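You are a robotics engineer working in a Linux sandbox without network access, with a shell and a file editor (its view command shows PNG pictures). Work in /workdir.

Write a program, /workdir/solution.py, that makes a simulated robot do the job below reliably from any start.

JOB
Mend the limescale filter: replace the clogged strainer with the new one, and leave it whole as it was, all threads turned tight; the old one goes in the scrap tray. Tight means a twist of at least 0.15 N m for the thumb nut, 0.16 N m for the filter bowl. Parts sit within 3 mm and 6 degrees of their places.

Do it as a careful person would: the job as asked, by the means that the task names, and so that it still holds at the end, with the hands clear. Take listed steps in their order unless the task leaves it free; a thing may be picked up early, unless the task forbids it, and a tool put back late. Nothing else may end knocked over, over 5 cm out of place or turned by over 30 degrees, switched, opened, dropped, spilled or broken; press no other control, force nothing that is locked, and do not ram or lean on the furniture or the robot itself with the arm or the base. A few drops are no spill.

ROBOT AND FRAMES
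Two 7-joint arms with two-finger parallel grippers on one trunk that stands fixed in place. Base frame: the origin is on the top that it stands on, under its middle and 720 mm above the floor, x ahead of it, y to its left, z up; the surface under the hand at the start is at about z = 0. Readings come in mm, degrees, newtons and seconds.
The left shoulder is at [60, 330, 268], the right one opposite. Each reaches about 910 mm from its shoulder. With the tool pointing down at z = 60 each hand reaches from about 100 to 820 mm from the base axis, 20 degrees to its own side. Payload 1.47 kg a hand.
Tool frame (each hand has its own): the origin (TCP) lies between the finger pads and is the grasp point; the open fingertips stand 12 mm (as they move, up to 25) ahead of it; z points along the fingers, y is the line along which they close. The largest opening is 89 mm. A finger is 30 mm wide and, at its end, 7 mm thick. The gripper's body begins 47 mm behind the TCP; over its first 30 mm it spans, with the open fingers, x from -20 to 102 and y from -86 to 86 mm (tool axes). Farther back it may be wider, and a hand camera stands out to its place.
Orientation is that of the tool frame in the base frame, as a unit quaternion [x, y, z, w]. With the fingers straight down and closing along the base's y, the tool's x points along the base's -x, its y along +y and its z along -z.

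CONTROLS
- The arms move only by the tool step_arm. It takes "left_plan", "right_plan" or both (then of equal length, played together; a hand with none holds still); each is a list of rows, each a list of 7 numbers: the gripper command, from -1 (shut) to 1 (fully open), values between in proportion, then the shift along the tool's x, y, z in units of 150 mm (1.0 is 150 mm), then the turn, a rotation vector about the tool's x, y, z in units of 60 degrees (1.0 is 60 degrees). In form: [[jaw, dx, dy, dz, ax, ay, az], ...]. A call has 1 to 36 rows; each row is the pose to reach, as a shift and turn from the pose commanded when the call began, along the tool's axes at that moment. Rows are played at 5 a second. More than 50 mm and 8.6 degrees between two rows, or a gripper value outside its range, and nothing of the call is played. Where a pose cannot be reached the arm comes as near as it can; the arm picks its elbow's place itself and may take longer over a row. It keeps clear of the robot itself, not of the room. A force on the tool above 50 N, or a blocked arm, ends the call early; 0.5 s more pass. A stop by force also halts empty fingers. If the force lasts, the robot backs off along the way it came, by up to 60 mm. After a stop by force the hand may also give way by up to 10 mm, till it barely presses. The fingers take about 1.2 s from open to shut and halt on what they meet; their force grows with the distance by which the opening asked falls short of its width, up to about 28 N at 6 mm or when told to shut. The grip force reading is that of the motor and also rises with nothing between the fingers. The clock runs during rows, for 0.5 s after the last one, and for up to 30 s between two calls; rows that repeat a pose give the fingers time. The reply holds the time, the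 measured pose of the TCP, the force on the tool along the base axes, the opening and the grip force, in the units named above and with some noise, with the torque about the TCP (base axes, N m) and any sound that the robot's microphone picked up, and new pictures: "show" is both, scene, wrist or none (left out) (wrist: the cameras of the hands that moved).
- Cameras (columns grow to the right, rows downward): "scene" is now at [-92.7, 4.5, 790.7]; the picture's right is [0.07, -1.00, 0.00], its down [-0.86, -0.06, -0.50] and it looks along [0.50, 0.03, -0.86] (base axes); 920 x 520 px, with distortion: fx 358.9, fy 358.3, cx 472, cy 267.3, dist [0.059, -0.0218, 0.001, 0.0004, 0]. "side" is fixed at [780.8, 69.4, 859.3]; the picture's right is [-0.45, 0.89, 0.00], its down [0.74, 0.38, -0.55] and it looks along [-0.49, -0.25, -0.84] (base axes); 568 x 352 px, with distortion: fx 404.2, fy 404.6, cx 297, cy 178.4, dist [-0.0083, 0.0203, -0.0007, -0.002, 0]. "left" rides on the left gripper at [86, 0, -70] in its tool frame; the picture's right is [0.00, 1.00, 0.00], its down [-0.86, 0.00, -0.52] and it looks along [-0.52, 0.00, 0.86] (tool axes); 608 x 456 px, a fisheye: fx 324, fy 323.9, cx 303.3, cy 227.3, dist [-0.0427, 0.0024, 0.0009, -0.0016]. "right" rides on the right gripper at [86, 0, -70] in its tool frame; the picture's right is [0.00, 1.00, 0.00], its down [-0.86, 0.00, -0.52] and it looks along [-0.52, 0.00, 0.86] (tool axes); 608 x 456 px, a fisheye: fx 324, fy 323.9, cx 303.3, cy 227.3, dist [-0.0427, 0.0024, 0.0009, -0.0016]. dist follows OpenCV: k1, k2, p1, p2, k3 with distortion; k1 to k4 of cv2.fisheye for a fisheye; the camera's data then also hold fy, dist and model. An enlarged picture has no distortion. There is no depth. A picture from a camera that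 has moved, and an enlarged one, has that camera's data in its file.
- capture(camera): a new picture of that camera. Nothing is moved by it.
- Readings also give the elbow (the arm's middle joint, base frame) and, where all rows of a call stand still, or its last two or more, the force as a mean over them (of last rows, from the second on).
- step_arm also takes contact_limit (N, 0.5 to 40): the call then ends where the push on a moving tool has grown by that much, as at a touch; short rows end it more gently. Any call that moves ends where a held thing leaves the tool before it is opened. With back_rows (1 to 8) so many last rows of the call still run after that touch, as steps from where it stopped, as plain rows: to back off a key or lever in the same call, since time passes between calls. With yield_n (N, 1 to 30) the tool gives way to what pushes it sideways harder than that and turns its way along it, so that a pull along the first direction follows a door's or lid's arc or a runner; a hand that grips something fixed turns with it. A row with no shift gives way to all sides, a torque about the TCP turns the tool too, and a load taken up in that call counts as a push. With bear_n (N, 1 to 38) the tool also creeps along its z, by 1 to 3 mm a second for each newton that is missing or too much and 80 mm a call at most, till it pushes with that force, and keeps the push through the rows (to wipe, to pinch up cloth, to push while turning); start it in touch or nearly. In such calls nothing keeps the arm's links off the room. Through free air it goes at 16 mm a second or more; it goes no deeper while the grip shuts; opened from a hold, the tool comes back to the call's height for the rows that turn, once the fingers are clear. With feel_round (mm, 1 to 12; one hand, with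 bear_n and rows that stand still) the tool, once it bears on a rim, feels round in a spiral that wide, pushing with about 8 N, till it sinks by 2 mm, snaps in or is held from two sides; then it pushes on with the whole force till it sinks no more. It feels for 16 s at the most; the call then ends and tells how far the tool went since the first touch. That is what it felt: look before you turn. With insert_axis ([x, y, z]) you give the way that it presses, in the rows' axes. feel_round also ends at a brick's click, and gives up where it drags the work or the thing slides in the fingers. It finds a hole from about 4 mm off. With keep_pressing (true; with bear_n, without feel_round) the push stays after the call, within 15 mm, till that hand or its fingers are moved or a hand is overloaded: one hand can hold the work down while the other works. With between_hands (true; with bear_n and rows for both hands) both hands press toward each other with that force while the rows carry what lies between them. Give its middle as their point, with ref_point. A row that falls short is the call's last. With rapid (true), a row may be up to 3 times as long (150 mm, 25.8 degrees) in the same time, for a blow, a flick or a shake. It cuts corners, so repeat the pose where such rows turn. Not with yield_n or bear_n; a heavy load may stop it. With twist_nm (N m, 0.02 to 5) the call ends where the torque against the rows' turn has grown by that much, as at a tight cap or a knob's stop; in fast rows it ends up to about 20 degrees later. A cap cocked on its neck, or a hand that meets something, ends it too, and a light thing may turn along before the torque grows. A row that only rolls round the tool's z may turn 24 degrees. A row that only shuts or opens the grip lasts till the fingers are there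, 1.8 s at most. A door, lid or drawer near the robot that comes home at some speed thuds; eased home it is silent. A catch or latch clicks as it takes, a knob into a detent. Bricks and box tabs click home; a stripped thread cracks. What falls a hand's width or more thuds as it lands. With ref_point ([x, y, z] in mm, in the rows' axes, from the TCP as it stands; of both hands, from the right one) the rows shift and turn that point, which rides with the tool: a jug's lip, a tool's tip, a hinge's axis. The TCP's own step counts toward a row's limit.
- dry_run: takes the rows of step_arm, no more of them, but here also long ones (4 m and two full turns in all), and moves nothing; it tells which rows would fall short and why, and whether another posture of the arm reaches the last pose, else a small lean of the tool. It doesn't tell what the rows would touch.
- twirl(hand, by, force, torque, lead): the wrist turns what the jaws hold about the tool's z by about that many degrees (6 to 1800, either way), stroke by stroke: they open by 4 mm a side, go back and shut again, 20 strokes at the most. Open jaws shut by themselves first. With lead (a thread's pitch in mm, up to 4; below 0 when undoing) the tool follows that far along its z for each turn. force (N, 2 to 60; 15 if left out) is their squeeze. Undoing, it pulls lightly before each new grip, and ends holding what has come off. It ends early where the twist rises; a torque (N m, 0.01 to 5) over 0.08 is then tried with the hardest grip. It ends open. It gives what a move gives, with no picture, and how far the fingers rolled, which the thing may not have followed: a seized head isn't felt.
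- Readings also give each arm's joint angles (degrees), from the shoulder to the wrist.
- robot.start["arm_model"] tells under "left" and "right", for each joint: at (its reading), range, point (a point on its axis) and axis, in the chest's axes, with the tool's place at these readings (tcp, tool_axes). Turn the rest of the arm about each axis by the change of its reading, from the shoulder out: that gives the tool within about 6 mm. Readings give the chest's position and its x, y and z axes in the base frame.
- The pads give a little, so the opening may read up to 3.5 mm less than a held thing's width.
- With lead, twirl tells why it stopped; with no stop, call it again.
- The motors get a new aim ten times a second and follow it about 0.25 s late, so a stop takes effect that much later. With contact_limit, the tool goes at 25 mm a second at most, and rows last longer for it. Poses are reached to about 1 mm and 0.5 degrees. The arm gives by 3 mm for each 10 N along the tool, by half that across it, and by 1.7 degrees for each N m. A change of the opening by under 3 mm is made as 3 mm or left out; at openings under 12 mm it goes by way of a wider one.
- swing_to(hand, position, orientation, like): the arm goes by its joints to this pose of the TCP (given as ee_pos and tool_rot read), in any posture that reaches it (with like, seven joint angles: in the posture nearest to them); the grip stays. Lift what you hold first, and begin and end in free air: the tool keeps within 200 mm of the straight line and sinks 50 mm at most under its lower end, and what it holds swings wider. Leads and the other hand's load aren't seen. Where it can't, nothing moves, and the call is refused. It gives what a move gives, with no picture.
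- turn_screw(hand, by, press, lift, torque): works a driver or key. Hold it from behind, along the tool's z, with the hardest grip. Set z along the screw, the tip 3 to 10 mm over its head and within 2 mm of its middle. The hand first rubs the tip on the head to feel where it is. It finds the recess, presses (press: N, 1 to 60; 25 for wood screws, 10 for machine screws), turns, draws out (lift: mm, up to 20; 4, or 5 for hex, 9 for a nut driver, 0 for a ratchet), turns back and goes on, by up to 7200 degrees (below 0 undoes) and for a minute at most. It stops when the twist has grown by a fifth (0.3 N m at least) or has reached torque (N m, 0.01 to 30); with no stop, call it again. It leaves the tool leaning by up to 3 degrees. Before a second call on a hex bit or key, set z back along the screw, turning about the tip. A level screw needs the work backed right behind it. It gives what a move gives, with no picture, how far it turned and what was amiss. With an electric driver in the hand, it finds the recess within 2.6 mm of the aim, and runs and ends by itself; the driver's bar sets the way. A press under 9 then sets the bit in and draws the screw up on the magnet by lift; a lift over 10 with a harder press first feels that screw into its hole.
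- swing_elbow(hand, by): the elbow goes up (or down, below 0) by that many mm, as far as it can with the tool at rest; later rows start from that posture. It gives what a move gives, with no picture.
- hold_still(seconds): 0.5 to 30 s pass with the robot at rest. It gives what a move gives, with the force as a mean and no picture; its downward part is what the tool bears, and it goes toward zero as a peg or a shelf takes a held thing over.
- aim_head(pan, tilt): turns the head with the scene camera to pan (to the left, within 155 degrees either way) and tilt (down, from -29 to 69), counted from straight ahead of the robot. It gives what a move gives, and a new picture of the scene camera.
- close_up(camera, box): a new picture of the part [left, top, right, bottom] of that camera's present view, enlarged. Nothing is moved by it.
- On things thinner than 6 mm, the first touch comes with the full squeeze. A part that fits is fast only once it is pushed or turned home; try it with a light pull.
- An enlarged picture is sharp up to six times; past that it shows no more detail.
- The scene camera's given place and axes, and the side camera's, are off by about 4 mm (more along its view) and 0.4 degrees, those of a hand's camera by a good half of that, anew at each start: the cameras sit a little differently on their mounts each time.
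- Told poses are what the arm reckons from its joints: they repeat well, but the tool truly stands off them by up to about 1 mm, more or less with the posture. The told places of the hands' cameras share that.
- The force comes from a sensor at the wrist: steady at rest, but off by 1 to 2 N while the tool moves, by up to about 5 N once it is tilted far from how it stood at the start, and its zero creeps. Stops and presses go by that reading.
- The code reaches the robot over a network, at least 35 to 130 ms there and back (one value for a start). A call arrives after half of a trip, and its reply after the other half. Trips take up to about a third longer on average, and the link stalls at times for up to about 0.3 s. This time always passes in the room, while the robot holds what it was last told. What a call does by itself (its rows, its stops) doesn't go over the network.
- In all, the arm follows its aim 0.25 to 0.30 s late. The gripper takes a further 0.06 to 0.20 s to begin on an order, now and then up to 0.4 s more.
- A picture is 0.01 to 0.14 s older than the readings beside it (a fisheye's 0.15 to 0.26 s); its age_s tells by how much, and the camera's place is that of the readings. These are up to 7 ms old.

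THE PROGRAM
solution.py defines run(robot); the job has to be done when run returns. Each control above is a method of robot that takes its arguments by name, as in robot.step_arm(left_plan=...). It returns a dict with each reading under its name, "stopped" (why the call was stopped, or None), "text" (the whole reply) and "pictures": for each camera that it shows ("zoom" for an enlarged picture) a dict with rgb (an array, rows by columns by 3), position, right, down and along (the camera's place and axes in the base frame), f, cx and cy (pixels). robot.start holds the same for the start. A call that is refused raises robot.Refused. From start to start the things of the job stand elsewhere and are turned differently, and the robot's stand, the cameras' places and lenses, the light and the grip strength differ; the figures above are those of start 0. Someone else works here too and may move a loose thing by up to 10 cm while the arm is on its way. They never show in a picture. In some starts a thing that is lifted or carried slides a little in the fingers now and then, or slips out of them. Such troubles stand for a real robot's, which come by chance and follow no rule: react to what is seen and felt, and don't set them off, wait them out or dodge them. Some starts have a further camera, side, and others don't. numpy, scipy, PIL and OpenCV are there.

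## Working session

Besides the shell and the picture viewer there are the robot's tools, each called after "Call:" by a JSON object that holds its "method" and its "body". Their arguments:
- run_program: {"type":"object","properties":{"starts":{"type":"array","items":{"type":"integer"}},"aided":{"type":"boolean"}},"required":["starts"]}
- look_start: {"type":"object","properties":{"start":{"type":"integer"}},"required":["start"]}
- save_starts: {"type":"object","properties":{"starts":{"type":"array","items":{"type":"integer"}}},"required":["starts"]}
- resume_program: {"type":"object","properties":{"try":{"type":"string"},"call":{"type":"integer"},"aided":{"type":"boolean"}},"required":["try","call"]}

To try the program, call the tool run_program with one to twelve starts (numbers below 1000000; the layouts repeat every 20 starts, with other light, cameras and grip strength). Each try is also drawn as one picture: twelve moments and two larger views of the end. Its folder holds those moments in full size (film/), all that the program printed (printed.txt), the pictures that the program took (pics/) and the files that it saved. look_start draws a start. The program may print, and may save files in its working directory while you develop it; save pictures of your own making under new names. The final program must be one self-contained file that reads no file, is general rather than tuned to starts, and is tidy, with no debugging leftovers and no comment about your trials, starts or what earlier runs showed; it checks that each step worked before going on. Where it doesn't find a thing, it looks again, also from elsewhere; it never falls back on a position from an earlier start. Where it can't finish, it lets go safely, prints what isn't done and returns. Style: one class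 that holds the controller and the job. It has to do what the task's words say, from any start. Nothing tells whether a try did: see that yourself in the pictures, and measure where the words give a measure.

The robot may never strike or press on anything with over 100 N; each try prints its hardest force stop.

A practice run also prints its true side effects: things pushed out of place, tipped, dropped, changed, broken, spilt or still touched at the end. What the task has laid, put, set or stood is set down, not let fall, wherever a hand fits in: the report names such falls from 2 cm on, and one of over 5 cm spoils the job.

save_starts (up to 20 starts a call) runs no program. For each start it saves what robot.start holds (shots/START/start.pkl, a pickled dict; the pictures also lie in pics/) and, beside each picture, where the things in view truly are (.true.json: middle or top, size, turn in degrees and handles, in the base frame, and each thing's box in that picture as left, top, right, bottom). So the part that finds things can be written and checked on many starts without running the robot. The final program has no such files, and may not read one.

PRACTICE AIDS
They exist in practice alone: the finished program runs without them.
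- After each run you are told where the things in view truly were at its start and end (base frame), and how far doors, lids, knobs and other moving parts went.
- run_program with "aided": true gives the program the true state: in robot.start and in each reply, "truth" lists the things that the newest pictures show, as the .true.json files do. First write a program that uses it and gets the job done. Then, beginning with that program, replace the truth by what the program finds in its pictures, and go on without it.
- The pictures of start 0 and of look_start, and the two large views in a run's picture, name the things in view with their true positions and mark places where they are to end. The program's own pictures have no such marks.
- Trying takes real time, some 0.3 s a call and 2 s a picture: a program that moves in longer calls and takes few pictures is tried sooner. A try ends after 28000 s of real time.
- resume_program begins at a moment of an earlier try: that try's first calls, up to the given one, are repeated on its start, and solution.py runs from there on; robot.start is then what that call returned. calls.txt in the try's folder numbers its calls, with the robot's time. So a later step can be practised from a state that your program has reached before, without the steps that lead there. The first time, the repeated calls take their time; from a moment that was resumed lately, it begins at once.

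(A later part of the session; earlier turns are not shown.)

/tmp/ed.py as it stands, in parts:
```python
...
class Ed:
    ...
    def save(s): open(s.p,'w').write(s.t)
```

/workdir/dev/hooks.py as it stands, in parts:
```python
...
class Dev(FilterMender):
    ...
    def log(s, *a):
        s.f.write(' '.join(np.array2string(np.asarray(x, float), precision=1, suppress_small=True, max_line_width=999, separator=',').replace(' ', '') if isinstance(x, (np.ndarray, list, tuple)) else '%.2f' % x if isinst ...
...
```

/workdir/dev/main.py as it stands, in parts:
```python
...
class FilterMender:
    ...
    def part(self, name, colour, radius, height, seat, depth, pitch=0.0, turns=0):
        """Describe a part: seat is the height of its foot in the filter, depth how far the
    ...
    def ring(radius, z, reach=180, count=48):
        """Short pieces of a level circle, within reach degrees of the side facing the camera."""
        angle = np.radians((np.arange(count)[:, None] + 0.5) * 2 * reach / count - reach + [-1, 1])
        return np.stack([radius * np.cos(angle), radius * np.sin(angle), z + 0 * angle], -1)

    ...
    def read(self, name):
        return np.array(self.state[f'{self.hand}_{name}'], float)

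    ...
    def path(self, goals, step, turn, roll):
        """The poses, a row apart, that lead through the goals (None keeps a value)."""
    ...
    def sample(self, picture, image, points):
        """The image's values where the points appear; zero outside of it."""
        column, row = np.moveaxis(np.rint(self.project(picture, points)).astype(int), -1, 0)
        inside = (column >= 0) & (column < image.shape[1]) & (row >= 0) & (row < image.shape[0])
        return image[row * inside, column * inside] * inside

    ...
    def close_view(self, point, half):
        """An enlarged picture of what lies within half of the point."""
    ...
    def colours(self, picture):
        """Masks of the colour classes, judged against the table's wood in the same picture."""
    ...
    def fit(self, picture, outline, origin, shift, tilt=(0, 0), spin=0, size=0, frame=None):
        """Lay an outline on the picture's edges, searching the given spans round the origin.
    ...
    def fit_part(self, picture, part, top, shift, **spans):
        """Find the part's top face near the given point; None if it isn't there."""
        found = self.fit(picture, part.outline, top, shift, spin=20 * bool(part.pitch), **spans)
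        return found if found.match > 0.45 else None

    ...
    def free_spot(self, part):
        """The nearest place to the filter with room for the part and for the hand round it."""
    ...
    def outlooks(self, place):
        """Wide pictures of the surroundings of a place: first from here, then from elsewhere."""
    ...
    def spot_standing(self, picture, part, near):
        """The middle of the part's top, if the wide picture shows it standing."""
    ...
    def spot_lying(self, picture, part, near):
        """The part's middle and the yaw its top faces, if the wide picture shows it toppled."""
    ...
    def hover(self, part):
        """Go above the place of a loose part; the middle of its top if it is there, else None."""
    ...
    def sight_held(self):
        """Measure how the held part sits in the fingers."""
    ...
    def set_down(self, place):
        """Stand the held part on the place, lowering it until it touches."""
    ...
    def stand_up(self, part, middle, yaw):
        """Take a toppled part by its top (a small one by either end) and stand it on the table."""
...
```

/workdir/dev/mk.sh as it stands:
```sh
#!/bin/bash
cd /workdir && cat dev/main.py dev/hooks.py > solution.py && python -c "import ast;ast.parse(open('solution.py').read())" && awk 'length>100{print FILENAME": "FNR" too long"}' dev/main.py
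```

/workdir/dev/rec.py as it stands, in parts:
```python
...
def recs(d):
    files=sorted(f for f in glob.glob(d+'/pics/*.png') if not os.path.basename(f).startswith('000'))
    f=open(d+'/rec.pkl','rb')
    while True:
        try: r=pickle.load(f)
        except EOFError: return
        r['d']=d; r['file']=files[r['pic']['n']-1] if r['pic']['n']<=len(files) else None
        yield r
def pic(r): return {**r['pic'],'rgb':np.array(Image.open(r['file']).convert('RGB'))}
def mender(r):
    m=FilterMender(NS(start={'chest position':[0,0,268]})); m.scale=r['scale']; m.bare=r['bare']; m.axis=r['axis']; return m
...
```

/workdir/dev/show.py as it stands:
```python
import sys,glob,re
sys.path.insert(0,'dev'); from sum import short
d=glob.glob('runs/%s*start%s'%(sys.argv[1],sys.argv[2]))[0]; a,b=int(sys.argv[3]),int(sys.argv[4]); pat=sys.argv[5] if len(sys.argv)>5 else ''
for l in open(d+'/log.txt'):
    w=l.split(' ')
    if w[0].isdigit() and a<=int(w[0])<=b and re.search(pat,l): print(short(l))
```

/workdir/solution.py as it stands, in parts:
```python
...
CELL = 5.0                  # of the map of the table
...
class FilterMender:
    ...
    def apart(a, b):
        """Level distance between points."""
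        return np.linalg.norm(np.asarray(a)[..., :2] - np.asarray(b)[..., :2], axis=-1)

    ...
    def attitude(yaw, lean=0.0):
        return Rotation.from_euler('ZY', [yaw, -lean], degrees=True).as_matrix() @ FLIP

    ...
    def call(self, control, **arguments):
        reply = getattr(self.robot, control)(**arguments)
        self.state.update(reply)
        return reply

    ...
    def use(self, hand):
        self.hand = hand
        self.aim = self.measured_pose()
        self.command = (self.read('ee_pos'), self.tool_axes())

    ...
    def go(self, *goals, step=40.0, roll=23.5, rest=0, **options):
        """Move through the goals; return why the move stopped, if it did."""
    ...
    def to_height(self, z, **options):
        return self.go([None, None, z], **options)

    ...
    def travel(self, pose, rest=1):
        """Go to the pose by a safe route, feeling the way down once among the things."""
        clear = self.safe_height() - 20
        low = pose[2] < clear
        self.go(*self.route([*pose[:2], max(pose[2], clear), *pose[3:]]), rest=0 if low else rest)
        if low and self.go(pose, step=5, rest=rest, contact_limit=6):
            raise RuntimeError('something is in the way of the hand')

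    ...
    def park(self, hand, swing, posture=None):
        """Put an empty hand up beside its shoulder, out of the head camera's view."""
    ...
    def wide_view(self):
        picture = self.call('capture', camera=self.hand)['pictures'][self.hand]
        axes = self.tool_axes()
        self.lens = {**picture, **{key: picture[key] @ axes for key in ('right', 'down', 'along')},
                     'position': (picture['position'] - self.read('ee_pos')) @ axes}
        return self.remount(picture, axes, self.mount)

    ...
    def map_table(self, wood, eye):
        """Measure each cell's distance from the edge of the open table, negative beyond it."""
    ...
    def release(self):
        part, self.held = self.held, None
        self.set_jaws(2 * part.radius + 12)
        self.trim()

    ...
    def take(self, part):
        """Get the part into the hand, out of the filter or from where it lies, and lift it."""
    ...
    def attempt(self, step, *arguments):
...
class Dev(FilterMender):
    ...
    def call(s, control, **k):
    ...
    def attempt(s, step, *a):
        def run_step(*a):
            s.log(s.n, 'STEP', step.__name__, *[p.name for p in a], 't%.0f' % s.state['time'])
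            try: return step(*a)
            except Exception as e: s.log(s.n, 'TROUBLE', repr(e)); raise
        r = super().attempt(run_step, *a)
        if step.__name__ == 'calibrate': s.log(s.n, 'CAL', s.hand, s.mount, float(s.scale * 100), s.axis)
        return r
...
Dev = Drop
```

View /workdir/v/a.png

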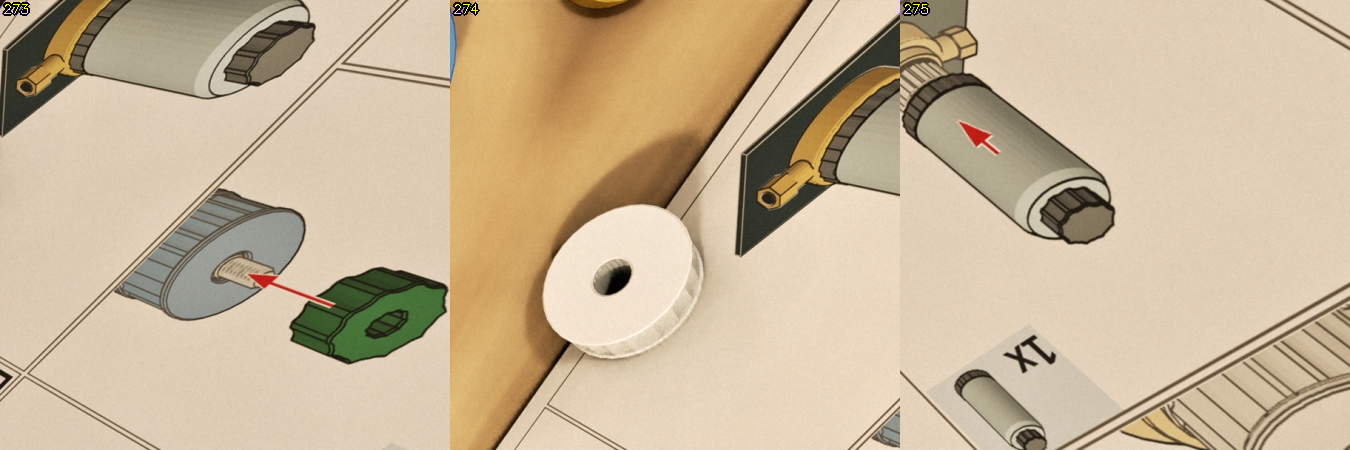

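```bash
cd /workdir && cat > /tmp/st.py <<'E'
import glob,re,sys,collections,numpy as np
D=collections.defaultdict(list)
for d in sorted(sum([glob.glob('runs/%s*'%a) for a in sys.argv[1:]],[])):
    try: L=open(d+'/log.txt').read().split('\n')
    except: continue
    for l in L:
        m=re.match(r'(\d+) FIT (\S+) (.*) match ([\d.]+) (\S+) tilt (\S+) err (\S*) cpu',l)
        if m:
            who=m[2].replace('fit_part<','').split('<')[0]
            D[who,m[3]].append((float(m[4]),d[5:],m[1]))
for k,v in sorted(D.items()):
    a=np.array([x[0] for x in v]); print(k,len(a),np.histogram(a,[0,.25,.35,.45,.55,.65,.75,1.01])[0])
E
python /tmp/st.py 017 018 019 025
cat > /tmp/c1.py <<'E'
import sys; sys.path.insert(0,'dev')
from rec import *
for d in sorted(glob.glob('runs/018*')):
    for r in recs(d):
        if r['kind']=='locate' and r['look'][0][0]=='red' and r['call']>20:
            p=pic(r); m=mender(r); c=m.colours(p); t=r['truth']
            logs=np.log(cv2.GaussianBlur(p['rgb'].astype(np.float32),(0,0),0.8)+8); R,G,B=np.moveaxis(logs,-1,0); hue=np.degrees(np.arctan2(G-B,R-G)); ch=np.hypot(G-B,R-G)
            w=np.median(m.sample(p,G,m.bare)[m.sample(p,c['wood'],m.bare)>0])
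            out=[]
            for pts in (np.array(t['thumb nut']['centre'])+m.ring(9,6)[:,0], np.array(t['filter head']['centre'])*[1,1,0]+m.ring(45,7)[:,0]):
                out+= [np.median(m.sample(p,x,pts)).round(2) for x in (hue,ch,G-w)]+[m.sample(p,c[k],pts).mean().round(2) for k in('green','black')]+['|']
            print(d[5:],*out); break
E
python /tmp/c1.py
```

```text
('calibrate', 'filter bowl') 174 [  0   0   0   1   0   0 173]
('find_in_filter', 'carbon cartridge') 52 [ 0  0  0  1  8 40  3]
('find_in_filter', 'clogged strainer') 25 [ 0  0  0  0 13 12  0]
('find_in_filter', 'filter bowl') 52 [ 0  1  1  1  0  0 49]
('find_in_filter', 'new strainer') 54 [ 6  0  0  0 28 19  1]
('find_in_filter', 'softener cartridge') 53 [ 3  0  0  0  0 16 34]
('find_in_filter', 'spacer disc') 61 [ 0  0  1  5 20 35  0]
('find_in_filter', 'thumb nut') 54 [ 1  3  0  0  0  0 50]
('find_on_table', 'filter bowl') 109 [32 65 10  1  0  0  1]
('find_on_table', 'spacer disc') 2 [0 0 0 0 0 1 1]
('find_on_table', 'thumb nut') 1 [0 0 0 0 0 1 0]
('hover', 'carbon cartridge') 24 [ 0  0  0  0  0  0 24]
('hover', 'filter bowl') 29 [ 1  4  1  0  0  0 23]
('hover', 'new strainer') 25 [ 0  0  0  0  0  0 25]
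('hover', 'softener cartridge') 25 [ 0  0  0  0  0  0 25]
('hover', 'spacer disc') 27 [ 2  0  0  0  0  0 25]
('hover', 'thumb nut') 31 [ 0  0  1  0  0  0 30]
('sight_axis', 'filter head') 437 [  0   0   4  30 146 172  85]
('sight_held', 'carbon cartridge') 206 [  0   0   1   0  17  38 150]
('sight_held', 'clogged strainer') 84 [ 0  0  0  0  0  1 83]
('sight_held', 'filter bowl') 270 [  0   0   1   1   2   0 266]
('sight_held', 'new strainer') 126 [  0   0   0   0   0   0 126]
('sight_held', 'softener cartridge') 212 [  0   0   0   0   0   0 212]
('sight_held', 'spacer disc') 202 [  0   0   0   1   0   0 201]
('sight_held', 'thumb nut') 250 [  0   0   0   0   0   1 249]
('spot_standing', 'new strainer') 3 [1 1 1 0 0 0 0]
('spot_standing', 'softener cartridge') 3 [3 0 0 0 0 0 0]
('spot_standing', 'spacer disc') 4 [2 0 0 1 1 0 0]
('spot_standing', 'thumb nut') 3 [1 2 0 0 0 0 0]
018_start100 132.48 0.7 -0.22 1.0 0.0 | 105.28 0.19 -1.45 0.5 0.65 |
018_start101 0.0 0.0 0.0 0.0 0.0 | 0.0 0.0 0.0 0.0 0.0 |
018_start102 101.49 0.42 -0.28 0.52 0.35 | 76.83 0.12 -0.47 0.06 0.6 |
018_start103 0.0 0.0 0.0 0.0 0.0 | 42.45 0.04 0.0 0.0 0.1 |
018_start105 27.13 0.04 -2.3 0.23 0.58 | 77.83 0.22 -1.14 0.38 0.62 |
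018_start106 129.28 0.63 -0.14 1.0 0.0 | 81.2 0.21 -0.75 0.38 0.58 |
018_start107 0.0 0.0 0.0 0.0 0.0 | 0.0 0.0 0.0 0.0 0.0 |
018_start109 59.82 0.56 -0.6 0.0 0.0 | 70.78 0.37 -0.85 0.29 0.44 |
018_start12 0.0 0.0 0.0 0.0 0.0 | 0.0 0.0 0.0 0.0 0.23 |
018_start19 141.68 0.66 -0.02 1.0 0.0 | -167.72 0.21 -0.45 0.08 0.52 |
018_start4 136.18 0.58 0.12 1.0 0.0 | 151.74 0.17 -0.93 0.44 0.62 |
018_start8 46.01 0.31 -1.27 0.0 0.88 | 71.78 0.25 -0.71 0.33 0.56 |
```

```bash
cd /workdir && cp dev/main.py dev/main_v4.py && cat > /tmp/e.py <<'E'
import sys; sys.path.insert(0,'/tmp'); from ed import Ed
e=Ed()
e.rep("green=(np.abs(hue - 145) < 45) & (chroma > 0.12),","green=(np.abs(hue - 145) < 45) & (chroma > 0.12) & ~black,")
e.rep("            if knob:\n","            if knob and knob.match > 0.7:\n")
e.rep("            fits.append(self.fit(close, part.profile, middle, (8, 12, 18), (18, 10), frame=frame))\n",
"""            fits.append(self.fit(close, part.profile, middle, (8, 12, 18), tilt=(18, 10),
                                 frame=frame))
""")
e.rep('''    def has_colour(self''','''    def fit_loose(self, picture, part, top, shift):
        """Find the top face of a loose part, which may lean on something."""
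        found = self.fit_part(picture, part, top, shift)
        if found and found.match > 0.65:
            return found
        leaning = self.fit_part(picture, part, top + [0, 0, 4], shift, tilt=(28, 28))
        return leaning if leaning and leaning.match > 0.6 else found

    def has_colour(self''')
e.rep("found = self.fit_part(close, part, top, (20, 20, 4))","found = self.fit_loose(close, part, top, (20, 20, 4))")
e.rep("found = self.fit_part(self.close_view(top, 42), part, top, (14, 14, 7))","found = self.fit_loose(self.close_view(top, 42), part, top, (14, 14, 7))")
e.fn('search','''
    def search(self, part):
        """Find a part that has gone astray, stand it up if need be, and come to rest above it."""
        last = (self.axis if part.place is None else part.place) * [1, 1, 0]
        for picture in self.outlooks(last):
            top = self.spot_standing(picture, part, last)
            if top is not None:
                part.place = top - [0, 0, part.height]
            else:
                lying = self.spot_lying(picture, part, last)
                if not (lying and self.stand_up(part, *lying)):
                    continue
            top = self.hover(part)
            if top is not None:
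                return top
        raise RuntimeError(f'the {part.name} is not in sight')
''')
e.rep('''        if not face:
            raise RuntimeError(f'the {part.name} does not lie where it seemed to')
''','''        if not face:
            return False
''')
e.rep('''        self.sight_held()
        self.set_down(self.free_spot(part))

    def check_hold''','''        self.sight_held()
        self.set_down(self.free_spot(part))
        return True

    def check_hold''')
e.save()
E
python /tmp/e.py && dev/mk.sh && grep -E 'CAL|LOC survey|STEP' runs/025_start117/log.txt | cut -c1-150; grep -E ' M .*release<set_down|set_jaws<release' runs/025_start117/log.txt | cut -c1-100 | tail -30 | grep -v '405\.' ; sed -n '178,190p' runs/025_start117/calls.txt | cut -c1-120
cat > /tmp/t1.py <<'E'
import sys; sys.path.insert(0,'dev')
from rec import *
for d in ('110','113','115','117'):
  for r in recs('runs/025_start'+d):
    if r['kind']=='fit' and 'spot_standing' in r['who']:
        m=mender(r); part=next(p for p in m.parts if p.name==r['name']); p=pic(r)
        l=m.fit(p,part.outline,r['origin']+[0,0,4],r['shift'],tilt=(28,28),spin=20*bool(part.pitch))
        print(d,r['call'],part.name,round(r['result']['match'],2),round(l.match,2),l.point,l.tilt,m.has_colour(p,part,l.point))
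E
python /tmp/t1.py
```

```text
5 LOC survey pale 0.62 [407.,-45.,0.] 0.18 [437.,-48.,0.]
5 LOC survey red 0.98 [359.,-222.,0.] 0.42 [389.,-219.,0.]
5 LOC survey hole 0.85 [353.,186.,0.] 0.16 [323.,183.,0.]
5 STEP calibrate t11
24 CAL right [1.,2.,1.1,0.1,0.,-0.] 100.00 [405.6,-50.2,0.]
24 STEP lay_aside filter bowl t34
63 STEP lay_aside filter bowl t92
94 STEP lay_aside thumb nut t135
166 STEP lay_aside softener cartridge t248
178 STEP lay_aside softener cartridge t265
62 M set_jaws<release t91 [249.5,29.9,245.3,197.,0.] F [-0.1,-0.1,0.4] Mz 0.01 g 46.5 el [13.,-317.,
93 M set_jaws<release t134 [235.4,-90.4,130.,189.1,-0.2] F [0.5,-0.4,0.1] Mz 0.00 g 48.5 el [-65.,-3
135 M set_jaws<release t201 [404.4,-49.9,139.5,188.9,-0.] F [0.5,-0.6,0.] Mz 0.00 g 41.2 el [116.,-3
165 M set_jaws<release t247 [440.,75.5,26.2,166.8,0.6] F [0.5,0.3,0.1] Mz 0.01 g 41.2 el [269.,-252.
177 M set_jaws<release t264 [354.5,70.2,170.1,113.6,0.7] F [0.6,-0.3,0.1] Mz 0.01 g 53.5 el [160.,-2
178 264.7 s step_arm
179 264.8 s dry_run
180 267.1 s step_arm
181 267.2 s close_up
182 268.1 s capture
183 271.6 s step_arm
184 271.7 s capture
185 271.9 s close_up
186 272.4 s close_up
187 272.8 s close_up
188 273.3 s close_up
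110 140 thumb nut 0.24 0.49 [627.88 185.35  15.23] [ 13.11 -27.9 ] True
110 141 thumb nut 0.28 0.41 [523.09 -50.31  20.1 ] [ -8.31 -17.74] False
110 142 thumb nut 0.28 0.45 [274.14 -71.18  20.7 ] [ 20.75 -27.87] False
113 192 spacer disc 0.54 0.61 [ 396.31 -114.54   18.13] [ 24.54 -27.93] True
113 210 spacer disc 0.16 0.21 [205.1  102.79  11.01] [ 20.73 -27.78] True
113 211 spacer disc 0.2 0.19 [203.95 103.51  11.25] [ 22.49 -26.84] True
115 211 spacer disc 0.6 0.62 [360.14   5.9   12.45] [-6.61 -1.42] True
115 273 new strainer 0.29 0.35 [669.52  52.23  32.03] [-2.09  1.27] True
115 274 new strainer 0.36 0.55 [509.26  37.44  30.93] [-13.58   8.52] True
115 275 new strainer 0.2 0.25 [ 790.59 -136.71   26.53] [16.48  2.31] True
117 185 softener cartridge 0.21 0.27 [373.06  86.37  32.13] [-22.17  24.35] True
117 186 softener cartridge 0.19 0.2 [727.03 220.7   31.86] [-26.92  10.63] False
117 187 softener cartridge 0.17 0.25 [344.19 104.73  32.46] [-27.37 -26.34] True
```

```bash
cd /workdir && cat > /tmp/e.py <<'E'
import sys; sys.path.insert(0,'/tmp'); from ed import Ed
e=Ed()
e.fn('fit_loose','''
    def fit_loose(self, picture, part, top, shift, enough):
        """Find the top face of a loose part: level, or else leaning on something."""
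        for tilt in (0, 25):
            found = self.fit_part(picture, part, top + [0, 0, tilt / 6], shift, tilt=(tilt, tilt))
            if found and found.match > enough + tilt / 500:
                return found
        return None
''')
e.rep("self.fit_loose(close, part, top, (20, 20, 4))","self.fit_loose(close, part, top, (20, 20, 4), 0.45)")
e.rep("self.fit_loose(self.close_view(top, 42), part, top, (14, 14, 7))","self.fit_loose(self.close_view(top, 42), part, top, (14, 14, 7), 0.55)")
e.rep("""        self.margin = None                  # of each cell from the edge of the open table
""","""        self.margin = self.cells[..., 2]    # of each cell from the edge of the open table
""")
e.rep("""        score = self.apart(grid, self.state['chest position']) > 110
""","""        score = self.apart(grid, self.state['chest position']) > 110
        score &= self.margin_at(grid) > -50
""")
e.rep("""        cell = np.rint((hull[:, :2] - self.cells[0, 0, :2]) / CELL).astype(int)
        margin = self.margin[tuple(np.clip(cell, 0, len(self.margin) - 1).T)]
        return np.maximum(20 - np.min([*room, margin + hull[:, 2] / 2.2], axis=1), 0).sum()
""","""        room.append(self.margin_at(hull) + hull[:, 2] / 2.2)
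        return np.maximum(20 - np.min(room, axis=1), 0).sum()
""")
e.rep("""    def loose_parts(self""","""    def margin_at(self, points):
        cell = np.rint((points[..., :2] - self.cells[0, 0, :2]) / CELL).astype(int)
        return self.margin[tuple(np.moveaxis(np.clip(cell, 0, len(self.margin) - 1), -1, 0))]

    def loose_parts(self""")
e.save()
E
python /tmp/e.py && dev/mk.sh && cat > dev/res117.py <<'E'

def run(robot):
    d = Dev(robot); d.use('right'); d.wide_view(); d.scrap = np.array([359,-222,0.]); d.spares = np.array([353,186,0.])
    d.mount = np.array([1,2,1.1,0.1,0,0.]); d.axis = np.array([405.6,-50.2,0.]); d.margin = 520. - d.cells[..., 0]
    d.new.place = d.spares + [0, 0, 5]; d.bowl.place = np.array([235.4,-90.4,0]); d.nut.place = np.array([440,75.5,0]); d.opening = 55
    d.attempt(d.lay_aside, d.softener)
E
cat dev/res117.py >> solution.py
```

```text
(no output)
```

Call:
{"method": "resume_program", "body": {"try": "025_start117", "call": 178, "aided": true}}

```text
start 117: the program ran to its end; ended at 342 s after 45 calls; force stops 0; side effects: none; picture: runs/026_start117/film.png
truly, at the start (base frame, mm): filter head middle [406.0, -50.0, 60.0], turned -97.0 degrees; new strainer middle [354.0, 178.0, 16.0], turned -102.0 degrees; spacer disc middle [406.0, -50.0, 60.0], turned -97.0 degrees; carbon cartridge middle [406.0, -50.0, 75.0], turned -97.0 degrees; softener cartridge middle [406.0, -50.0, 97.0], turned -97.0 degrees; thumb nut middle [406.0, -50.0, 114.0], turned -97.0 degrees; filter bowl middle [406.0, -50.0, 84.0], turned -97.0 degrees; clogged strainer middle [406.0, -50.0, 45.0], turned -97.0 degrees; filter scrap tray top [360.0, -227.0, 5.0], turned -86.0 degrees; spares tray middle [354.0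, 178.0, 8.0], turned -102.0 degrees; limescale filter leaflet middle [635.0, -20.0, 133.0], turned -91.0 degrees; scrap tray middle [360.0, -227.0, 13.0], turned -86.0 degrees
truly, at the end (base frame, mm):
```

```bash
cd /workdir && cat runs/026_start117/printed.txt; python dev/show.py 026 117 0 100 | grep -v REJECT | cut -c1-170
```

```text
1 STEP lay_aside softener cartridge t265
3 M travel<find_in_filter t267 [405.2,-49.6,188.6,99.,-0.1] F [0.5,0.,-0.3] Mz 0.00 g 53.5
4 FIT sight_axis<find_in_filter filter head match 0.77 [405.,-49.9,0.] tilt [-0.,0.] err [0.,0.1,0.]
4 FIT find_in_filter softener cartridge match 0.11 [406.1,-48.8,109.2] tilt [0.,-0.] err [42.1,-139.8,77.2]
4 FIT find_in_filter softener cartridge match 0.15 [406.2,-47.8,104.7] tilt [-9.3,9.9] err [42.2,-138.8,72.7]
4 FIT find_in_filter softener cartridge match 0.12 [406.1,-47.8,105.1] tilt [-8.5,9.9] err [42.1,-138.8,73.1]
5 LOC spot_standing<search blue 0.00 [381.,72.1,0.] 0.00 [381.,-15.9,0.]
5 LOC spot_lying<search blue 0.02 [369.,70.1,0.] 0.00 [367.,4.1,0.]
6 M travel<outlooks t272 [404.3,-49.9,269.4,-31.1,-0.1] F [0.2,-0.4,-0.2] Mz 0.00 g 53.5
7 LOC spot_standing<search blue 0.34 [375.,86.1,0.] 0.10 [345.,110.1,0.]
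8 FIT fit_loose softener cartridge match 0.26 [368.1,95.2,21.1] tilt [-0.,-0.] err [4.1,4.2,-10.9]
8 FIT fit_loose softener cartridge match 0.32 [370.1,89.9,25.3] tilt [12.7,21.1] err [6.1,-1.1,-6.7]
9 FIT fit_loose softener cartridge match 0.19 [351.9,97.6,21.8] tilt [0.,-0.] err [-12.1,6.6,-10.2]
9 FIT fit_loose softener cartridge match 0.23 [344.4,104.2,32.7] tilt [-24.4,-25.] err [-19.6,13.2,0.7]
9 LOC spot_lying<search blue 0.76 [365.,84.1,0.] 0.23 [353.,112.1,0.]
10 FIT spot_lying<search filter head match 0.81 [363.,91.,19.6] tilt [16.5,-8.7] err [-42.,141.,19.6]
10 FIT spot_lying<search filter head match 0.88 [363.1,91.4,21.1] tilt [-10.3,6.9] err [-41.9,141.4,21.1]
10 FIT spot_lying<search filter head match 0.41 [357.9,86.6,16.8] tilt [-17.8,3.4] err [-47.1,136.6,16.8]
10 FIT spot_lying<search filter head match 0.47 [370.,95.1,19.5] tilt [11.,9.7] err [-35.,145.1,19.5]
10 FIT spot_lying<search filter head match 0.44 [370.4,91.,17.] tilt [-3.,-5.2] err [-34.6,141.,17.]
10 FIT spot_lying<search filter head match 0.44 [369.9,96.3,17.3] tilt [13.2,-9.2] err [-35.1,146.3,17.3]
10 FIT spot_lying<search filter head match 0.81 [362.7,91.3,19.2] tilt [16.3,9.] err [-42.3,141.3,19.2]
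10 FIT spot_lying<search filter head match 0.88 [363.1,91.4,21.1] tilt [-10.3,-6.9] err [-41.9,141.4,21.1]
10 FIT spot_lying<search filter head match 0.44 [358.,86.6,17.] tilt [-17.9,-3.7] err [-47.,136.6,17.]
10 FIT spot_lying<search filter head match 0.53 [369.9,95.8,20.9] tilt [15.5,-9.7] err [-35.1,145.8,20.9]
10 FIT spot_lying<search filter head match 0.47 [371.9,89.3,23.5] tilt [-2.3,9.6] err [-33.1,139.3,23.5]
10 FIT spot_lying<search filter head match 0.38 [374.6,87.,25.5] tilt [14.8,1.3] err [-30.4,137.,25.5]
12 M travel<stand_up t280 [341.9,84.5,169.9,197.7,-23.8] F [0.2,-0.1,-0.5] Mz 0.01 g 56.5
13 M travel<stand_up t284 [342.8,84.5,87.9,197.6,-23.9] F [-0.1,0.2,0.2] Mz -0.01 g 56.5
14 FIT stand_up softener cartridge match 0.95 [352.7,87.4,22.] tilt [0.6,-0.4] err [-11.3,-3.6,-10.]
15 M grasp<stand_up t288 [342.6,84.2,33.5,197.6,-24.] F [0.2,0.3,-0.2] Mz -0.02 g 56.5
16 M set_jaws<shut_on t290 [342.1,84.3,33.1,197.6,-24.3] F [0.3,0.2,0.6] Mz -0.02 g 42.5
17 M stand_up<search t293 [341.9,83.9,83.2,197.6,-24.3] F [0.6,-0.1,-0.4] Mz 0.01 g 42.5
17 H softener cartridge [-15.9,-0.9,20.6,65.7]
18 FIT sight_held softener cartridge match 0.90 [352.6,87.4,71.6] tilt [-0.,-0.1] err [-11.4,-2.6,-10.4]
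18 FIT sight_held softener cartridge match 0.89 [352.5,87.4,71.6] tilt [0.,-0.] err [-11.5,-2.6,-10.4]
20 M travel<set_down t300 [332.6,71.9,169.6,-79.9,66.2] F [0.7,0.1,0.4] Mz -0.09 g 42.5
20 SLIDE softener cartridge [-15.8,-0.2,20.2,112.8]
21 M travel<set_down t305 [333.,71.3,68.3,-79.9,66.1] F [0.9,0.6,0.2] Mz -0.14 g 42.5
22 FIT sight_held softener cartridge match 0.93 [334.9,59.6,56.8] tilt [-0.,-1.1] err [-0.1,0.6,-0.2]
22 FIT sight_held softener cartridge match 0.93 [334.9,59.7,57.2] tilt [0.,-0.4] err [-0.1,0.7,0.2]
24 M set_down<stand_up t307 [333.2,71.4,41.6,-80.4,64.9] F [0.8,0.7,0.8] Mz -0.13 g 42.5
25 M set_down<stand_up t309 [333.1,71.6,33.8,-80.5,64.8] F [0.8,0.6,1.] Mz -0.10 g 42.5 STOP the force on the tool chan
26 M set_jaws<release t310 [333.1,71.6,33.7,-80.5,64.8] F [0.6,0.6,0.7] Mz -0.10 g 55.2
27 M set_down<stand_up t311 [333.4,70.9,63.6,-80.,64.7] F [0.6,0.6,0.6] Mz -0.10 g 55.2
29 M travel<hover t316 [334.5,59.4,169.6,84.7,-0.2] F [0.3,0.5,-0.6] Mz 0.00 g 55.2
30 M travel<hover t321 [335.2,59.6,79.3,84.7,-0.1] F [0.5,0.2,0.] Mz 0.00 g 55.2
31 FIT fit_loose softener cartridge match 0.99 [335.3,60.8,22.3] tilt [-0.,-0.] err [0.3,0.8,0.3]
33 M grasp<take t324 [335.1,61.5,30.,84.7,-0.1] F [0.1,-0.1,0.] Mz 0.00 g 55.2
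34 M set_jaws<shut_on t326 [335.7,61.,30.,84.9,0.] F [0.6,0.3,0.3] Mz 0.01 g 41.2
35 M lift<take t328 [335.4,60.7,60.,84.9,0.] F [0.4,0.3,-0.5] Mz 0.01 g 41.2
35 H softener cartridge [-0.6,0.6,19.,180.]
36 FIT sight_held softener cartridge match 0.87 [335.2,60.1,51.8] tilt [-0.,0.5] err [-0.8,0.1,-0.2]
36 FIT sight_held softener cartridge match 0.87 [335.2,60.1,51.8] tilt [-0.,0.5] err [-0.8,0.1,-0.2]
38 M travel<set_down t331 [274.7,55.1,170.,91.1,0.6] F [0.4,0.,-0.6] Mz 0.02 g 41.2
39 M travel<set_down t336 [275.1,56.1,64.9,91.1,0.6] F [-0.2,0.4,-0.6] Mz 0.01 g 41.2
40 FIT sight_held softener cartridge match 0.83 [275.,55.5,57.] tilt [-0.,-0.5] err [0.,0.5,0.]
40 FIT sight_held softener cartridge match 0.81 [275.,55.6,57.1] tilt [0.,-0.5] err [0.,0.6,0.1]
42 M set_down<lay_aside t338 [274.5,55.6,37.5,90.5,0.1] F [0.6,-0.1,-0.3] Mz -0.01 g 41.2
43 M set_down<lay_aside t340 [275.5,55.9,30.2,90.5,0.2] F [0.2,0.2,-0.2] Mz 0.01 g 41.2 STOP the force on the tool chan
44 M set_jaws<release t341 [275.4,55.9,30.2,90.5,0.2] F [0.1,0.1,-0.3] Mz 0.01 g 55.2
45 M set_down<lay_aside t342 [274.2,55.4,60.1,90.8,0.] F [0.2,0.4,-0.6] Mz 0.01 g 55.2
```

View /workdir/runs/026_start117/film.png

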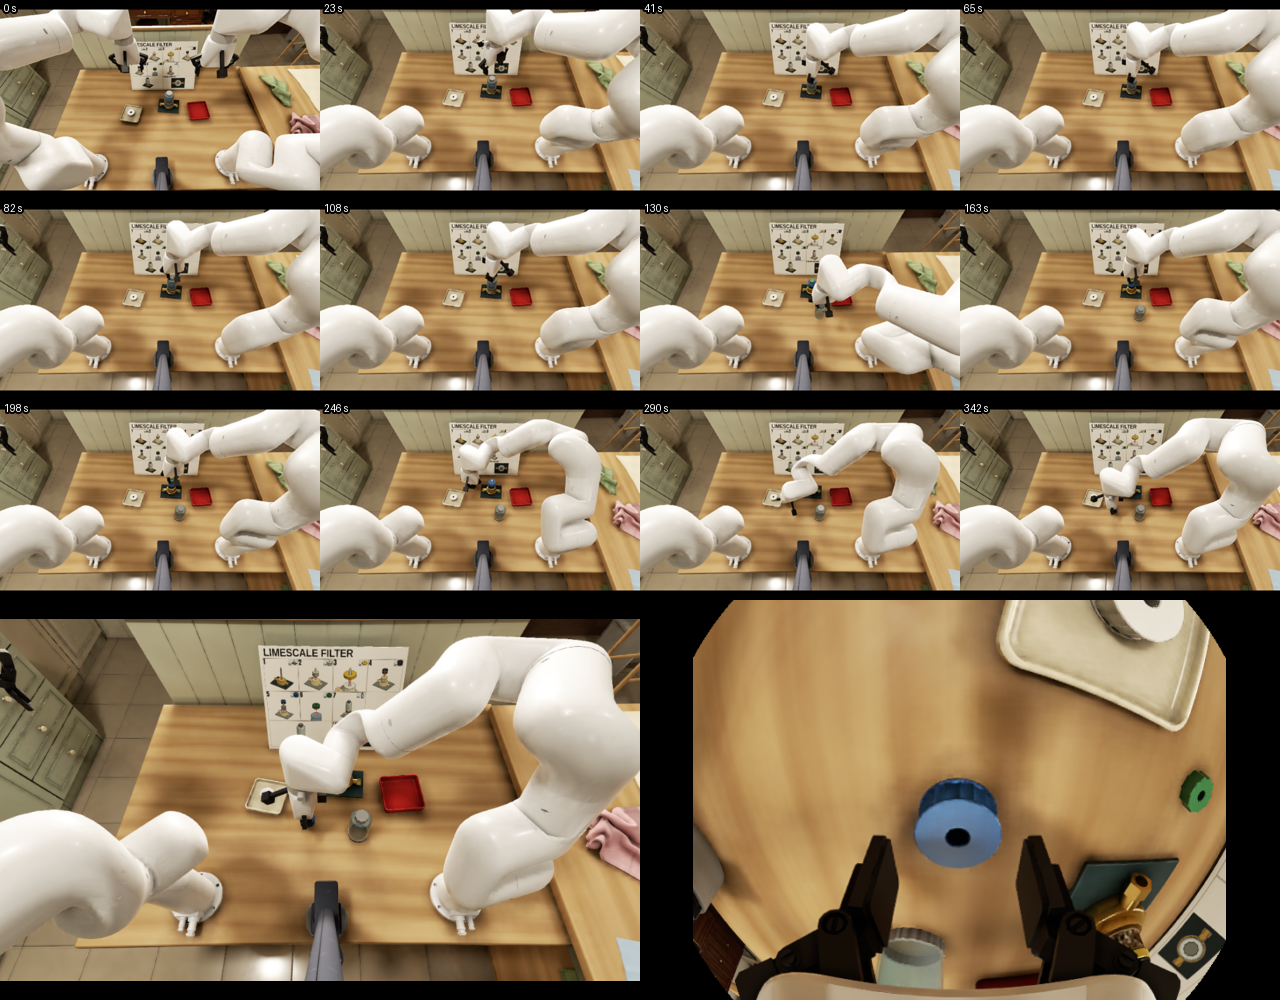

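```bash
cd /workdir && grep -E "MOVED (filter bowl|thumb nut).*,(8[0-9]|9[0-9]|1[0-8][0-9])\.\]$" runs/0*/log.txt | cut -c1-150 | head -20; grep -E "^END" runs/0*/log.txt | grep -E "180\.\]" | cut -c1-420
```

```text
runs/017_start23/log.txt:397 MOVED filter bowl [325.,-284.,83.,46.,0.] [440.,-189.,31.,131.,89.]
runs/022_start23/log.txt:2 MOVED filter bowl [444.,-186.,42.,137.,99.] [433.,-191.,30.,133.,90.]
```

```bash
cd /workdir && grep -E 'CAL|LOC survey' runs/017_start23/log.txt | cut -c1-120; python dev/show.py 017 23 383 399 | grep -v REJECT | cut -c1-150; cat dev/res23.py; tail -5 runs/022_start23/calls.txt; python dev/show.py 022 23 0 10 | cut -c1-150 | head -20
```

```text
5 LOC survey pale 0.71 [374.,-108.,0.] 0.32 [347.,-93.,0.]
5 LOC survey red 0.75 [485.,-270.,0.] 0.33 [464.,-294.,0.]
5 LOC survey hole 0.63 [170.,45.,0.] 0.05 [122.,87.,0.]
24 CAL right [-0.4,-0.4,-3.1,-0.4,0.,0.] 99.34 [372.7,-112.7,0.]
383 M refit<run_step t569 [373.1,-112.6,190.,173.9,-0.1] F [-0.1,0.5,-0.7] Mz 0.01 g 41.
385 M travel<find_in_filter t571 [373.2,-112.6,189.6,169.9,-0.1] F [0.,0.4,-0.4] Mz 0.00 g 41.
386 FIT sight_axis<find_in_filter filter head match 0.51 [372.9,-112.4,0.] tilt [0.,-0.] err [-0.1,0.6,0.]
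386 FIT find_in_filter thumb nut match 0.76 [372.2,-112.2,120.8] tilt [-0.,0.] err [-0.8,0.8,0.8]
386 STEP refit filter bowl t571
388 M travel<hover t574 [324.2,-285.7,179.,145.,0.] F [-0.2,0.6,-0.2] Mz 0.01 g 50.4
389 FIT hover filter bowl match 1.00 [324.5,-284.,116.] tilt [-0.,0.] err [0.5,0.,-0.1]
391 M grasp<take t577 [324.8,-283.8,148.1,145.,0.] F [0.,0.6,-0.2] Mz 0.01 g 50.4
392 M grasp<take t578 [324.5,-283.8,128.2,145.,0.] F [-0.2,0.5,-0.5] Mz 0.01 g 50.4
393 M set_jaws<shut_on t580 [324.5,-283.8,128.3,144.8,0.1] F [0.,0.3,-0.4] Mz 0.02 g 35.3
394 M take<refit t582 [324.6,-283.7,158.3,144.8,0.] F [0.1,0.5,-1.3] Mz 0.01 g 35.3
394 H filter bowl [0.3,-0.7,75.3,-0.]
395 FIT sight_held filter bowl match 0.58 [322.9,-282.6,144.1] tilt [0.,2.] err [-2.1,1.4,2.9]
395 FIT sight_held filter bowl match 0.91 [324.9,-283.8,140.6] tilt [0.,-0.1] err [-0.1,0.2,-0.6]
397 M travel<lower_onto_filter t585 [351.5,-189.3,268.1,158.5,0.1] F [0.,0.3,-0.6] Mz 0.01 g 0. STOP the held thing left the to
397 MOVED filter bowl [325.,-284.,83.,46.,0.] [440.,-189.,31.,131.,89.]
397 TROUBLE RuntimeError('the filter bowl slipped out of the fingers')
398 M set_jaws<release t587 [351.5,-189.1,268.,158.4,0.1] F [0.1,0.4,-0.5] Mz 0.01 g 47.9
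399 M recover t588 [351.5,-189.1,268.1,158.4,0.1] F [0.1,0.4,-0.6] Mz 0.01 g 47.9
399 STEP refit filter bowl t588

def run(robot):
    d = Dev(robot); global FILTER_LOOK, SPARES_LOOK
    FILTER_LOOK = HEAD_LOOK; SPARES_LOOK = SPARES_LOOK[3:]
    d.survey(); d.wide_view(); d.mount = np.array([-0.4,-0.4,-3.1,-0.4,0.,0.]); d.scale = .9934; d.new.place = None; d.axis = np.array([372.7,-112.7,0.])
    d.attempt(d.refit, d.bowl); d.withdraw()
399 586.6 s step_arm
400 588.4 s step_arm
401 588.6 s dry_run
402 590.6 s step_arm
403 590.7 s close_up
2 M set_jaws<run t587 [356.1,-172.2,267.5,160.9,0.2] F [0.1,0.4,-0.6] Mz 0.01 g 50.
2 MOVED filter bowl [444.,-186.,42.,137.,99.] [433.,-191.,30.,133.,90.]
3 M run<<module> t588 [356.1,-172.2,267.5,160.9,0.2] F [0.1,0.4,-0.5] Mz 0.02 g 50.
5 M travel<find_in_filter t591 [372.3,-112.8,190.1,169.6,-0.1] F [0.,0.3,-0.5] Mz 0.01 g 50.
6 FIT find_in_filter filter bowl match 0.28 [364.3,-115.,138.3] tilt [0.,0.] err [-68.7,76.,50.2]
6 REJECT filter bowl
```

```bash
cd /workdir && dev/mk.sh && cat dev/res23.py >> solution.py
```

```text
(no output)
```

Call:
{"method": "resume_program", "body": {"try": "022_start23", "call": 400, "aided": true}}

```text
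start 23: the program ran to its end; ended at 685 s after 62 calls; force stops 0; side effects: none; picture: runs/027_start23/film.png
truly, at the start (base frame, mm): filter head middle [373.0, -113.0, 60.0], turned -32.0 degrees; new strainer middle [167.0, 43.0, 16.0], turned -31.0 degrees; spacer disc middle [373.0, -113.0, 60.0], turned -32.0 degrees; carbon cartridge middle [373.0, -113.0, 75.0], turned -32.0 degrees; softener cartridge middle [373.0, -113.0, 97.0], turned -32.0 degrees; thumb nut middle [373.0, -113.0, 114.0], turned -32.0 degrees; filter bowl middle [373.0, -113.0, 84.0], turned -32.0 degrees; clogged strainer middle [373.0, -113.0, 45.0], turned -32.0 degrees; filter scrap tray top [482.0, -275.0, 5.0], turned -45.0 degrees; scrap tray middle [482.0, -275.0, 13.0], turned -45.0 degrees; limescale filter leaflet middle [513.0, 96.0, 133.0], turned -47.0 degrees; wet flannel middle [939.0, -519.0, 55.0], its own corners [[1015.0, -416.0, 43.0], [950.0, -475.0, 43.0], [857.0, -644.0, 43.0], [1037.0, -552.0, 44.0]], 49% lying open
truly, at the end (base frame, mm): filter head middle [373.0, -113.0, 60.0], turned -27.0 degrees; new strainer middle [373.0, -112.0, 45.0], turned -65.0 degrees; spacer disc middle [373.0, -112.0, 60.0], turned -102.0 degrees; carbon cartridge middle [373.0, -113.0, 75.0], turned -26.0 degrees; softener cartridge middle [373.0, -113.0, 97.0], turned -27.0 degrees; thumb nut middle [373.0, -113.0, 114.0], turned 136.0 degrees; filter bowl middle [373.0, -113.0, 84.0], turned -32.0 degrees; clogged strainer middle [483.0, -274.0, 16.0], turned -59.0 degrees; filter scrap tray top [482.0, -275.0, 5.0], turned -45.0 degrees; limescale filter leaflet middle [513.0, 96.0, 133.0], turned -47.0 degrees; scrap tray middle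 [482.0, -275.0, 13.0], turned -45.0 degrees; spares tray middle [167.0, 43.0, 8.0], turned -31.0 degrees
```

```bash
cd /workdir && cat runs/027_start23/printed.txt; python dev/show.py 027 23 0 100 | grep -v REJECT | cut -c1-150 | awk 'NR<=32 || /MOVED|TROUBLE|is_tight/'
```

```text
1 M park<survey t590 [257.4,528.1,430.,45.2,-0.] F [0.3,-0.4,-0.1] Mz 0.03 g 88.9
2 M park<survey t592 [373.,-112.9,430.6,169.7,0.2] F [0.1,0.6,-0.6] Mz 0.00 g 88.9
3 M park<survey t596 [257.5,-528.5,429.9,-45.,0.] F [0.1,0.5,-0.4] Mz 0.00 g 88.9
4 M survey<run t597 [257.8,-528.3,430.1,-44.9,0.1] F [0.2,0.5,-0.5] Mz 0.01 g 88.9
4 LOC survey<run warm 1.00 [827.,-480.,0.] 0.51 [368.,-105.,0.]
4 LOC survey<run red 0.60 [485.,-270.,0.] 0.24 [464.,-294.,0.]
4 LOC survey<run pale 0.83 [173.,48.,0.] 0.42 [56.,324.,0.]
5 STEP refit filter bowl t597
7 M travel<find_in_filter t601 [372.8,-112.4,189.2,34.6,-0.1] F [-0.1,0.4,-0.6] Mz 0.01 g 88.9
8 FIT find_in_filter filter bowl match 0.94 [372.5,-113.2,148.] tilt [-0.,-0.] err [-0.5,-0.2,-0.1]
11 M travel<grasp t605 [372.7,-112.6,211.8,-115.,0.2] F [-0.1,0.4,-0.7] Mz 0.02 g 50.
12 M grasp<take t608 [372.5,-113.3,162.,-115.,0.2] F [-0.1,0.6,-0.6] Mz 0.02 g 50.
13 M set_jaws<shut_on t609 [372.4,-113.4,161.8,-115.,0.2] F [-0.5,0.7,-0.2] Mz 0.05 g 35.3
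14 M comes_off<unscrew t610 [372.3,-113.4,161.8,-115.,0.2] F [0.,0.6,-0.5] Mz 0.03 g 35.3 STOP the force on the tool chan
14 H filter bowl [-0.9,-0.4,71.8,-0.2]
16 M screw<unscrew t612 [372.4,-113.5,161.5,-109.4,-0.1] F [-0.2,0.9,-0.5] Mz 0.04 g 35.3 STOP the torque grew by the amo
16 MOVED filter head [373.,-113.,60.,-32.,0.] [373.,-113.,60.,-26.,0.]
17 M screw<unscrew t613 [372.5,-113.2,161.5,-129.4,-0.1] F [0.,0.1,-0.5] Mz 0.04 g 35.3
18 M comes_off<unscrew t614 [372.5,-113.2,161.5,-129.4,-0.1] F [0.1,0.2,-0.6] Mz 0.00 g 35.3 STOP the force on the tool chan
19 M set_jaws<release t615 [372.5,-113.2,161.4,-129.4,-0.1] F [0.1,0.3,-0.7] Mz 0.00 g 48.2
21 M regrip<unscrew t617 [372.5,-113.2,161.4,-115.4,-0.1] F [0.1,0.6,-0.7] Mz 0.01 g 48.2
22 M set_jaws<shut_on t618 [372.5,-113.4,162.5,-115.4,-0.] F [0.8,-0.1,-0.3] Mz 0.01 g 35.3
24 M screw<unscrew t622 [372.5,-113.7,163.4,184.6,0.2] F [0.2,0.7,-1.3] Mz 0.01 g 35.3
24 H filter bowl [-0.8,0.5,72.4,-0.2]
25 M comes_off<unscrew t623 [372.6,-113.7,168.1,184.5,0.1] F [-0.1,0.5,-1.5] Mz 0.01 g 35.3
26 M lift<take t627 [372.9,-113.3,260.8,184.5,0.1] F [-0.1,0.5,-1.4] Mz 0.01 g 35.3
27 FIT sight_held filter bowl match 0.89 [373.8,-113.,245.9] tilt [0.,-0.1] err [0.8,-0.,-0.3]
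27 FIT sight_held filter bowl match 0.89 [373.7,-113.,245.9] tilt [0.,-0.2] err [0.7,-0.,-0.3]
29 M travel<lower_onto_filter t630 [373.,-112.6,265.4,170.,0.1] F [0.2,0.5,-1.3] Mz 0.01 g 35.3
30 FIT sight_axis<lower_onto_filter filter head match 0.56 [372.8,-112.8,0.] tilt [-0.,-0.] err [-0.2,0.2,0.]
31 FIT sight_held filter bowl match 0.88 [373.9,-112.8,250.4] tilt [0.,0.1] err [0.9,0.2,-0.7]
31 FIT sight_held filter bowl match 0.88 [373.9,-112.8,250.4] tilt [0.,0.1] err [0.9,0.2,-0.7]
55 M is_tight<tighten t678 [372.,-113.,156.9,-2.5,-0.2] F [-0.3,-0.3,-0.6] Mz 0.27 g 35.3
56 M is_tight<tighten t679 [372.,-113.,156.9,-5.4,-0.2] F [-0.3,0.2,-0.4] Mz 0.30 g 35.3
```

```bash
cd /workdir && dev/mk.sh && cat > dev/res117b.py <<'E'

def run(robot):
    d = Dev(robot); d.scrap = np.array([359,-222,0.]); d.spares = np.array([353,186,0.]); d.axis = np.array([405.6,-50.2,0.])
    d.park('right', 45); p = d.call('aim_head', pan=0, tilt=62)['pictures']['scene']; d.map_table(d.sample(p, d.colours(p)['wood'], d.cells), p['position']); d.wide_view()
    d.mount = np.array([1,2,1.1,0.1,0,0.])
    d.new.place = d.spares + [0, 0, 5]; d.bowl.place = np.array([235.4,-90.4,0]); d.nut.place = np.array([440,75.5,0]); d.opening = 55; d.softener.place = np.array([364, 91, 0.])
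    for yaw in (0, 90, 180, -90):
        try:
            d.take(d.bowl)
            c = np.array([240, -60, 0.]); R = d.attitude(yaw, 50)
            foot = d.bowl.offset + [0, 0, 116]; pos = c + [0, 0, 32] + d.attitude(yaw)[:, 0] * 50 - R @ foot
            d.travel([*pos, yaw, 50]); d.log(d.n, 'TROUBLE', 'TOPPLE', yaw); d.release(); d.to_height(200); d.go([], rest=8)
            d.attempt(d.search, d.bowl)
        except RuntimeError as e:
            d.log(d.n, 'TROUBLE', 'FAILED', repr(e)); break
E
cat dev/res117b.py >> solution.py
```

```text
(no output)
```

Call:
{"method": "resume_program", "body": {"try": "025_start117", "call": 178, "aided": true}}

```text
start 117: the program ran to its end; ended at 274 s after 6 calls; force stops 0; side effects: none; picture: runs/028_start117/film.png
truly, at the start (base frame, mm): filter head middle [406.0, -50.0, 60.0], turned -97.0 degrees; new strainer middle [354.0, 178.0, 16.0], turned -102.0 degrees; spacer disc middle [406.0, -50.0, 60.0], turned -97.0 degrees; carbon cartridge middle [406.0, -50.0, 75.0], turned -97.0 degrees; softener cartridge middle [406.0, -50.0, 97.0], turned -97.0 degrees; thumb nut middle [406.0, -50.0, 114.0], turned -97.0 degrees; filter bowl middle [406.0, -50.0, 84.0], turned -97.0 degrees; clogged strainer middle [406.0, -50.0, 45.0], turned -97.0 degrees; filter scrap tray top [360.0, -227.0, 5.0], turned -86.0 degrees; spares tray middle [354.0, 178.0, 8.0], turned -102.0 degrees; limescale filter leaflet middle [635.0, -20.0, 133.0], turned -91.0 degrees; scrap tray middle [360.0, -227.0, 13.0], turned -86.0 degrees
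truly, at the end (base frame, mm): filter head middle [405.0, -50.0, 60.0], turned -94.0 degrees; new strainer middle [354.0, 178.0, 16.0], turned -102.0 degrees; spacer disc middle [405.0, -50.0, 60.0], turned -94.0 degrees; carbon cartridge middle [405.0, -50.0, 75.0], turned -94.0 degrees; softener cartridge middle [364.0, 91.0, 21.0], turned -72.0 degrees; thumb nut middle [441.0, 75.0, 6.0], turned 122.0 degrees; filter bowl middle [236.0, -91.0, 58.0], turned -67.0 degrees; clogged strainer middle [405.0, -50.0, 45.0], turned -94.0 degrees; filter scrap tray top [360.0, -227.0, 5.0], turned -86.0 degrees; scrap tray middle [360.0, -227.0, 13.0], turned -86.0 degrees
```

```bash
cd /workdir && cat runs/028_start117/printed.txt; python dev/show.py 028 117 0 400 | grep -E 'MOVED|TROUBLE|LOC spot_l|stand_up|SHORT|STOP|CRASH' | cut -c1-150 | head -70
```

```text
6 TROUBLE FAILED RuntimeError('the arm fell short of its pose')
```

```bash
cd /workdir && cat runs/028_start117/log.txt | cut -c1-400
```

```text
1 M park<run t267 [356.,69.6,428.8,113.7,0.8] F [0.4,0.,-0.6] Mz 0.01 g 88.5 el [146.,-278.,548.] 
2 M park<run t269 [257.1,-527.6,430.,-45.3,-0.1] F [0.6,0.2,0.2] Mz 0.00 g 88.5 el [-28.,-248.,541.] 
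3 M run<<module> t270 [257.7,-528.1,430.,-45.,-0.3] F [0.7,0.,0.] Mz 0.00 g 88.5 el [-27.,-249.,541.] 
6 M travel<hover t274 [309.,-332.8,182.2,-45.,-0.6] F [-0.1,0.1,-0.1] Mz 0.00 g 50.5 el [-92.,-211.,495.] 
6 TROUBLE FAILED RuntimeError('the arm fell short of its pose')
```

```bash
cd /workdir && sed -i "s/; d.wide_view()/; d.use('right'); d.wide_view()/" dev/res117b.py && dev/mk.sh && cat dev/res117b.py >> solution.py
```

```text
(no output)
```

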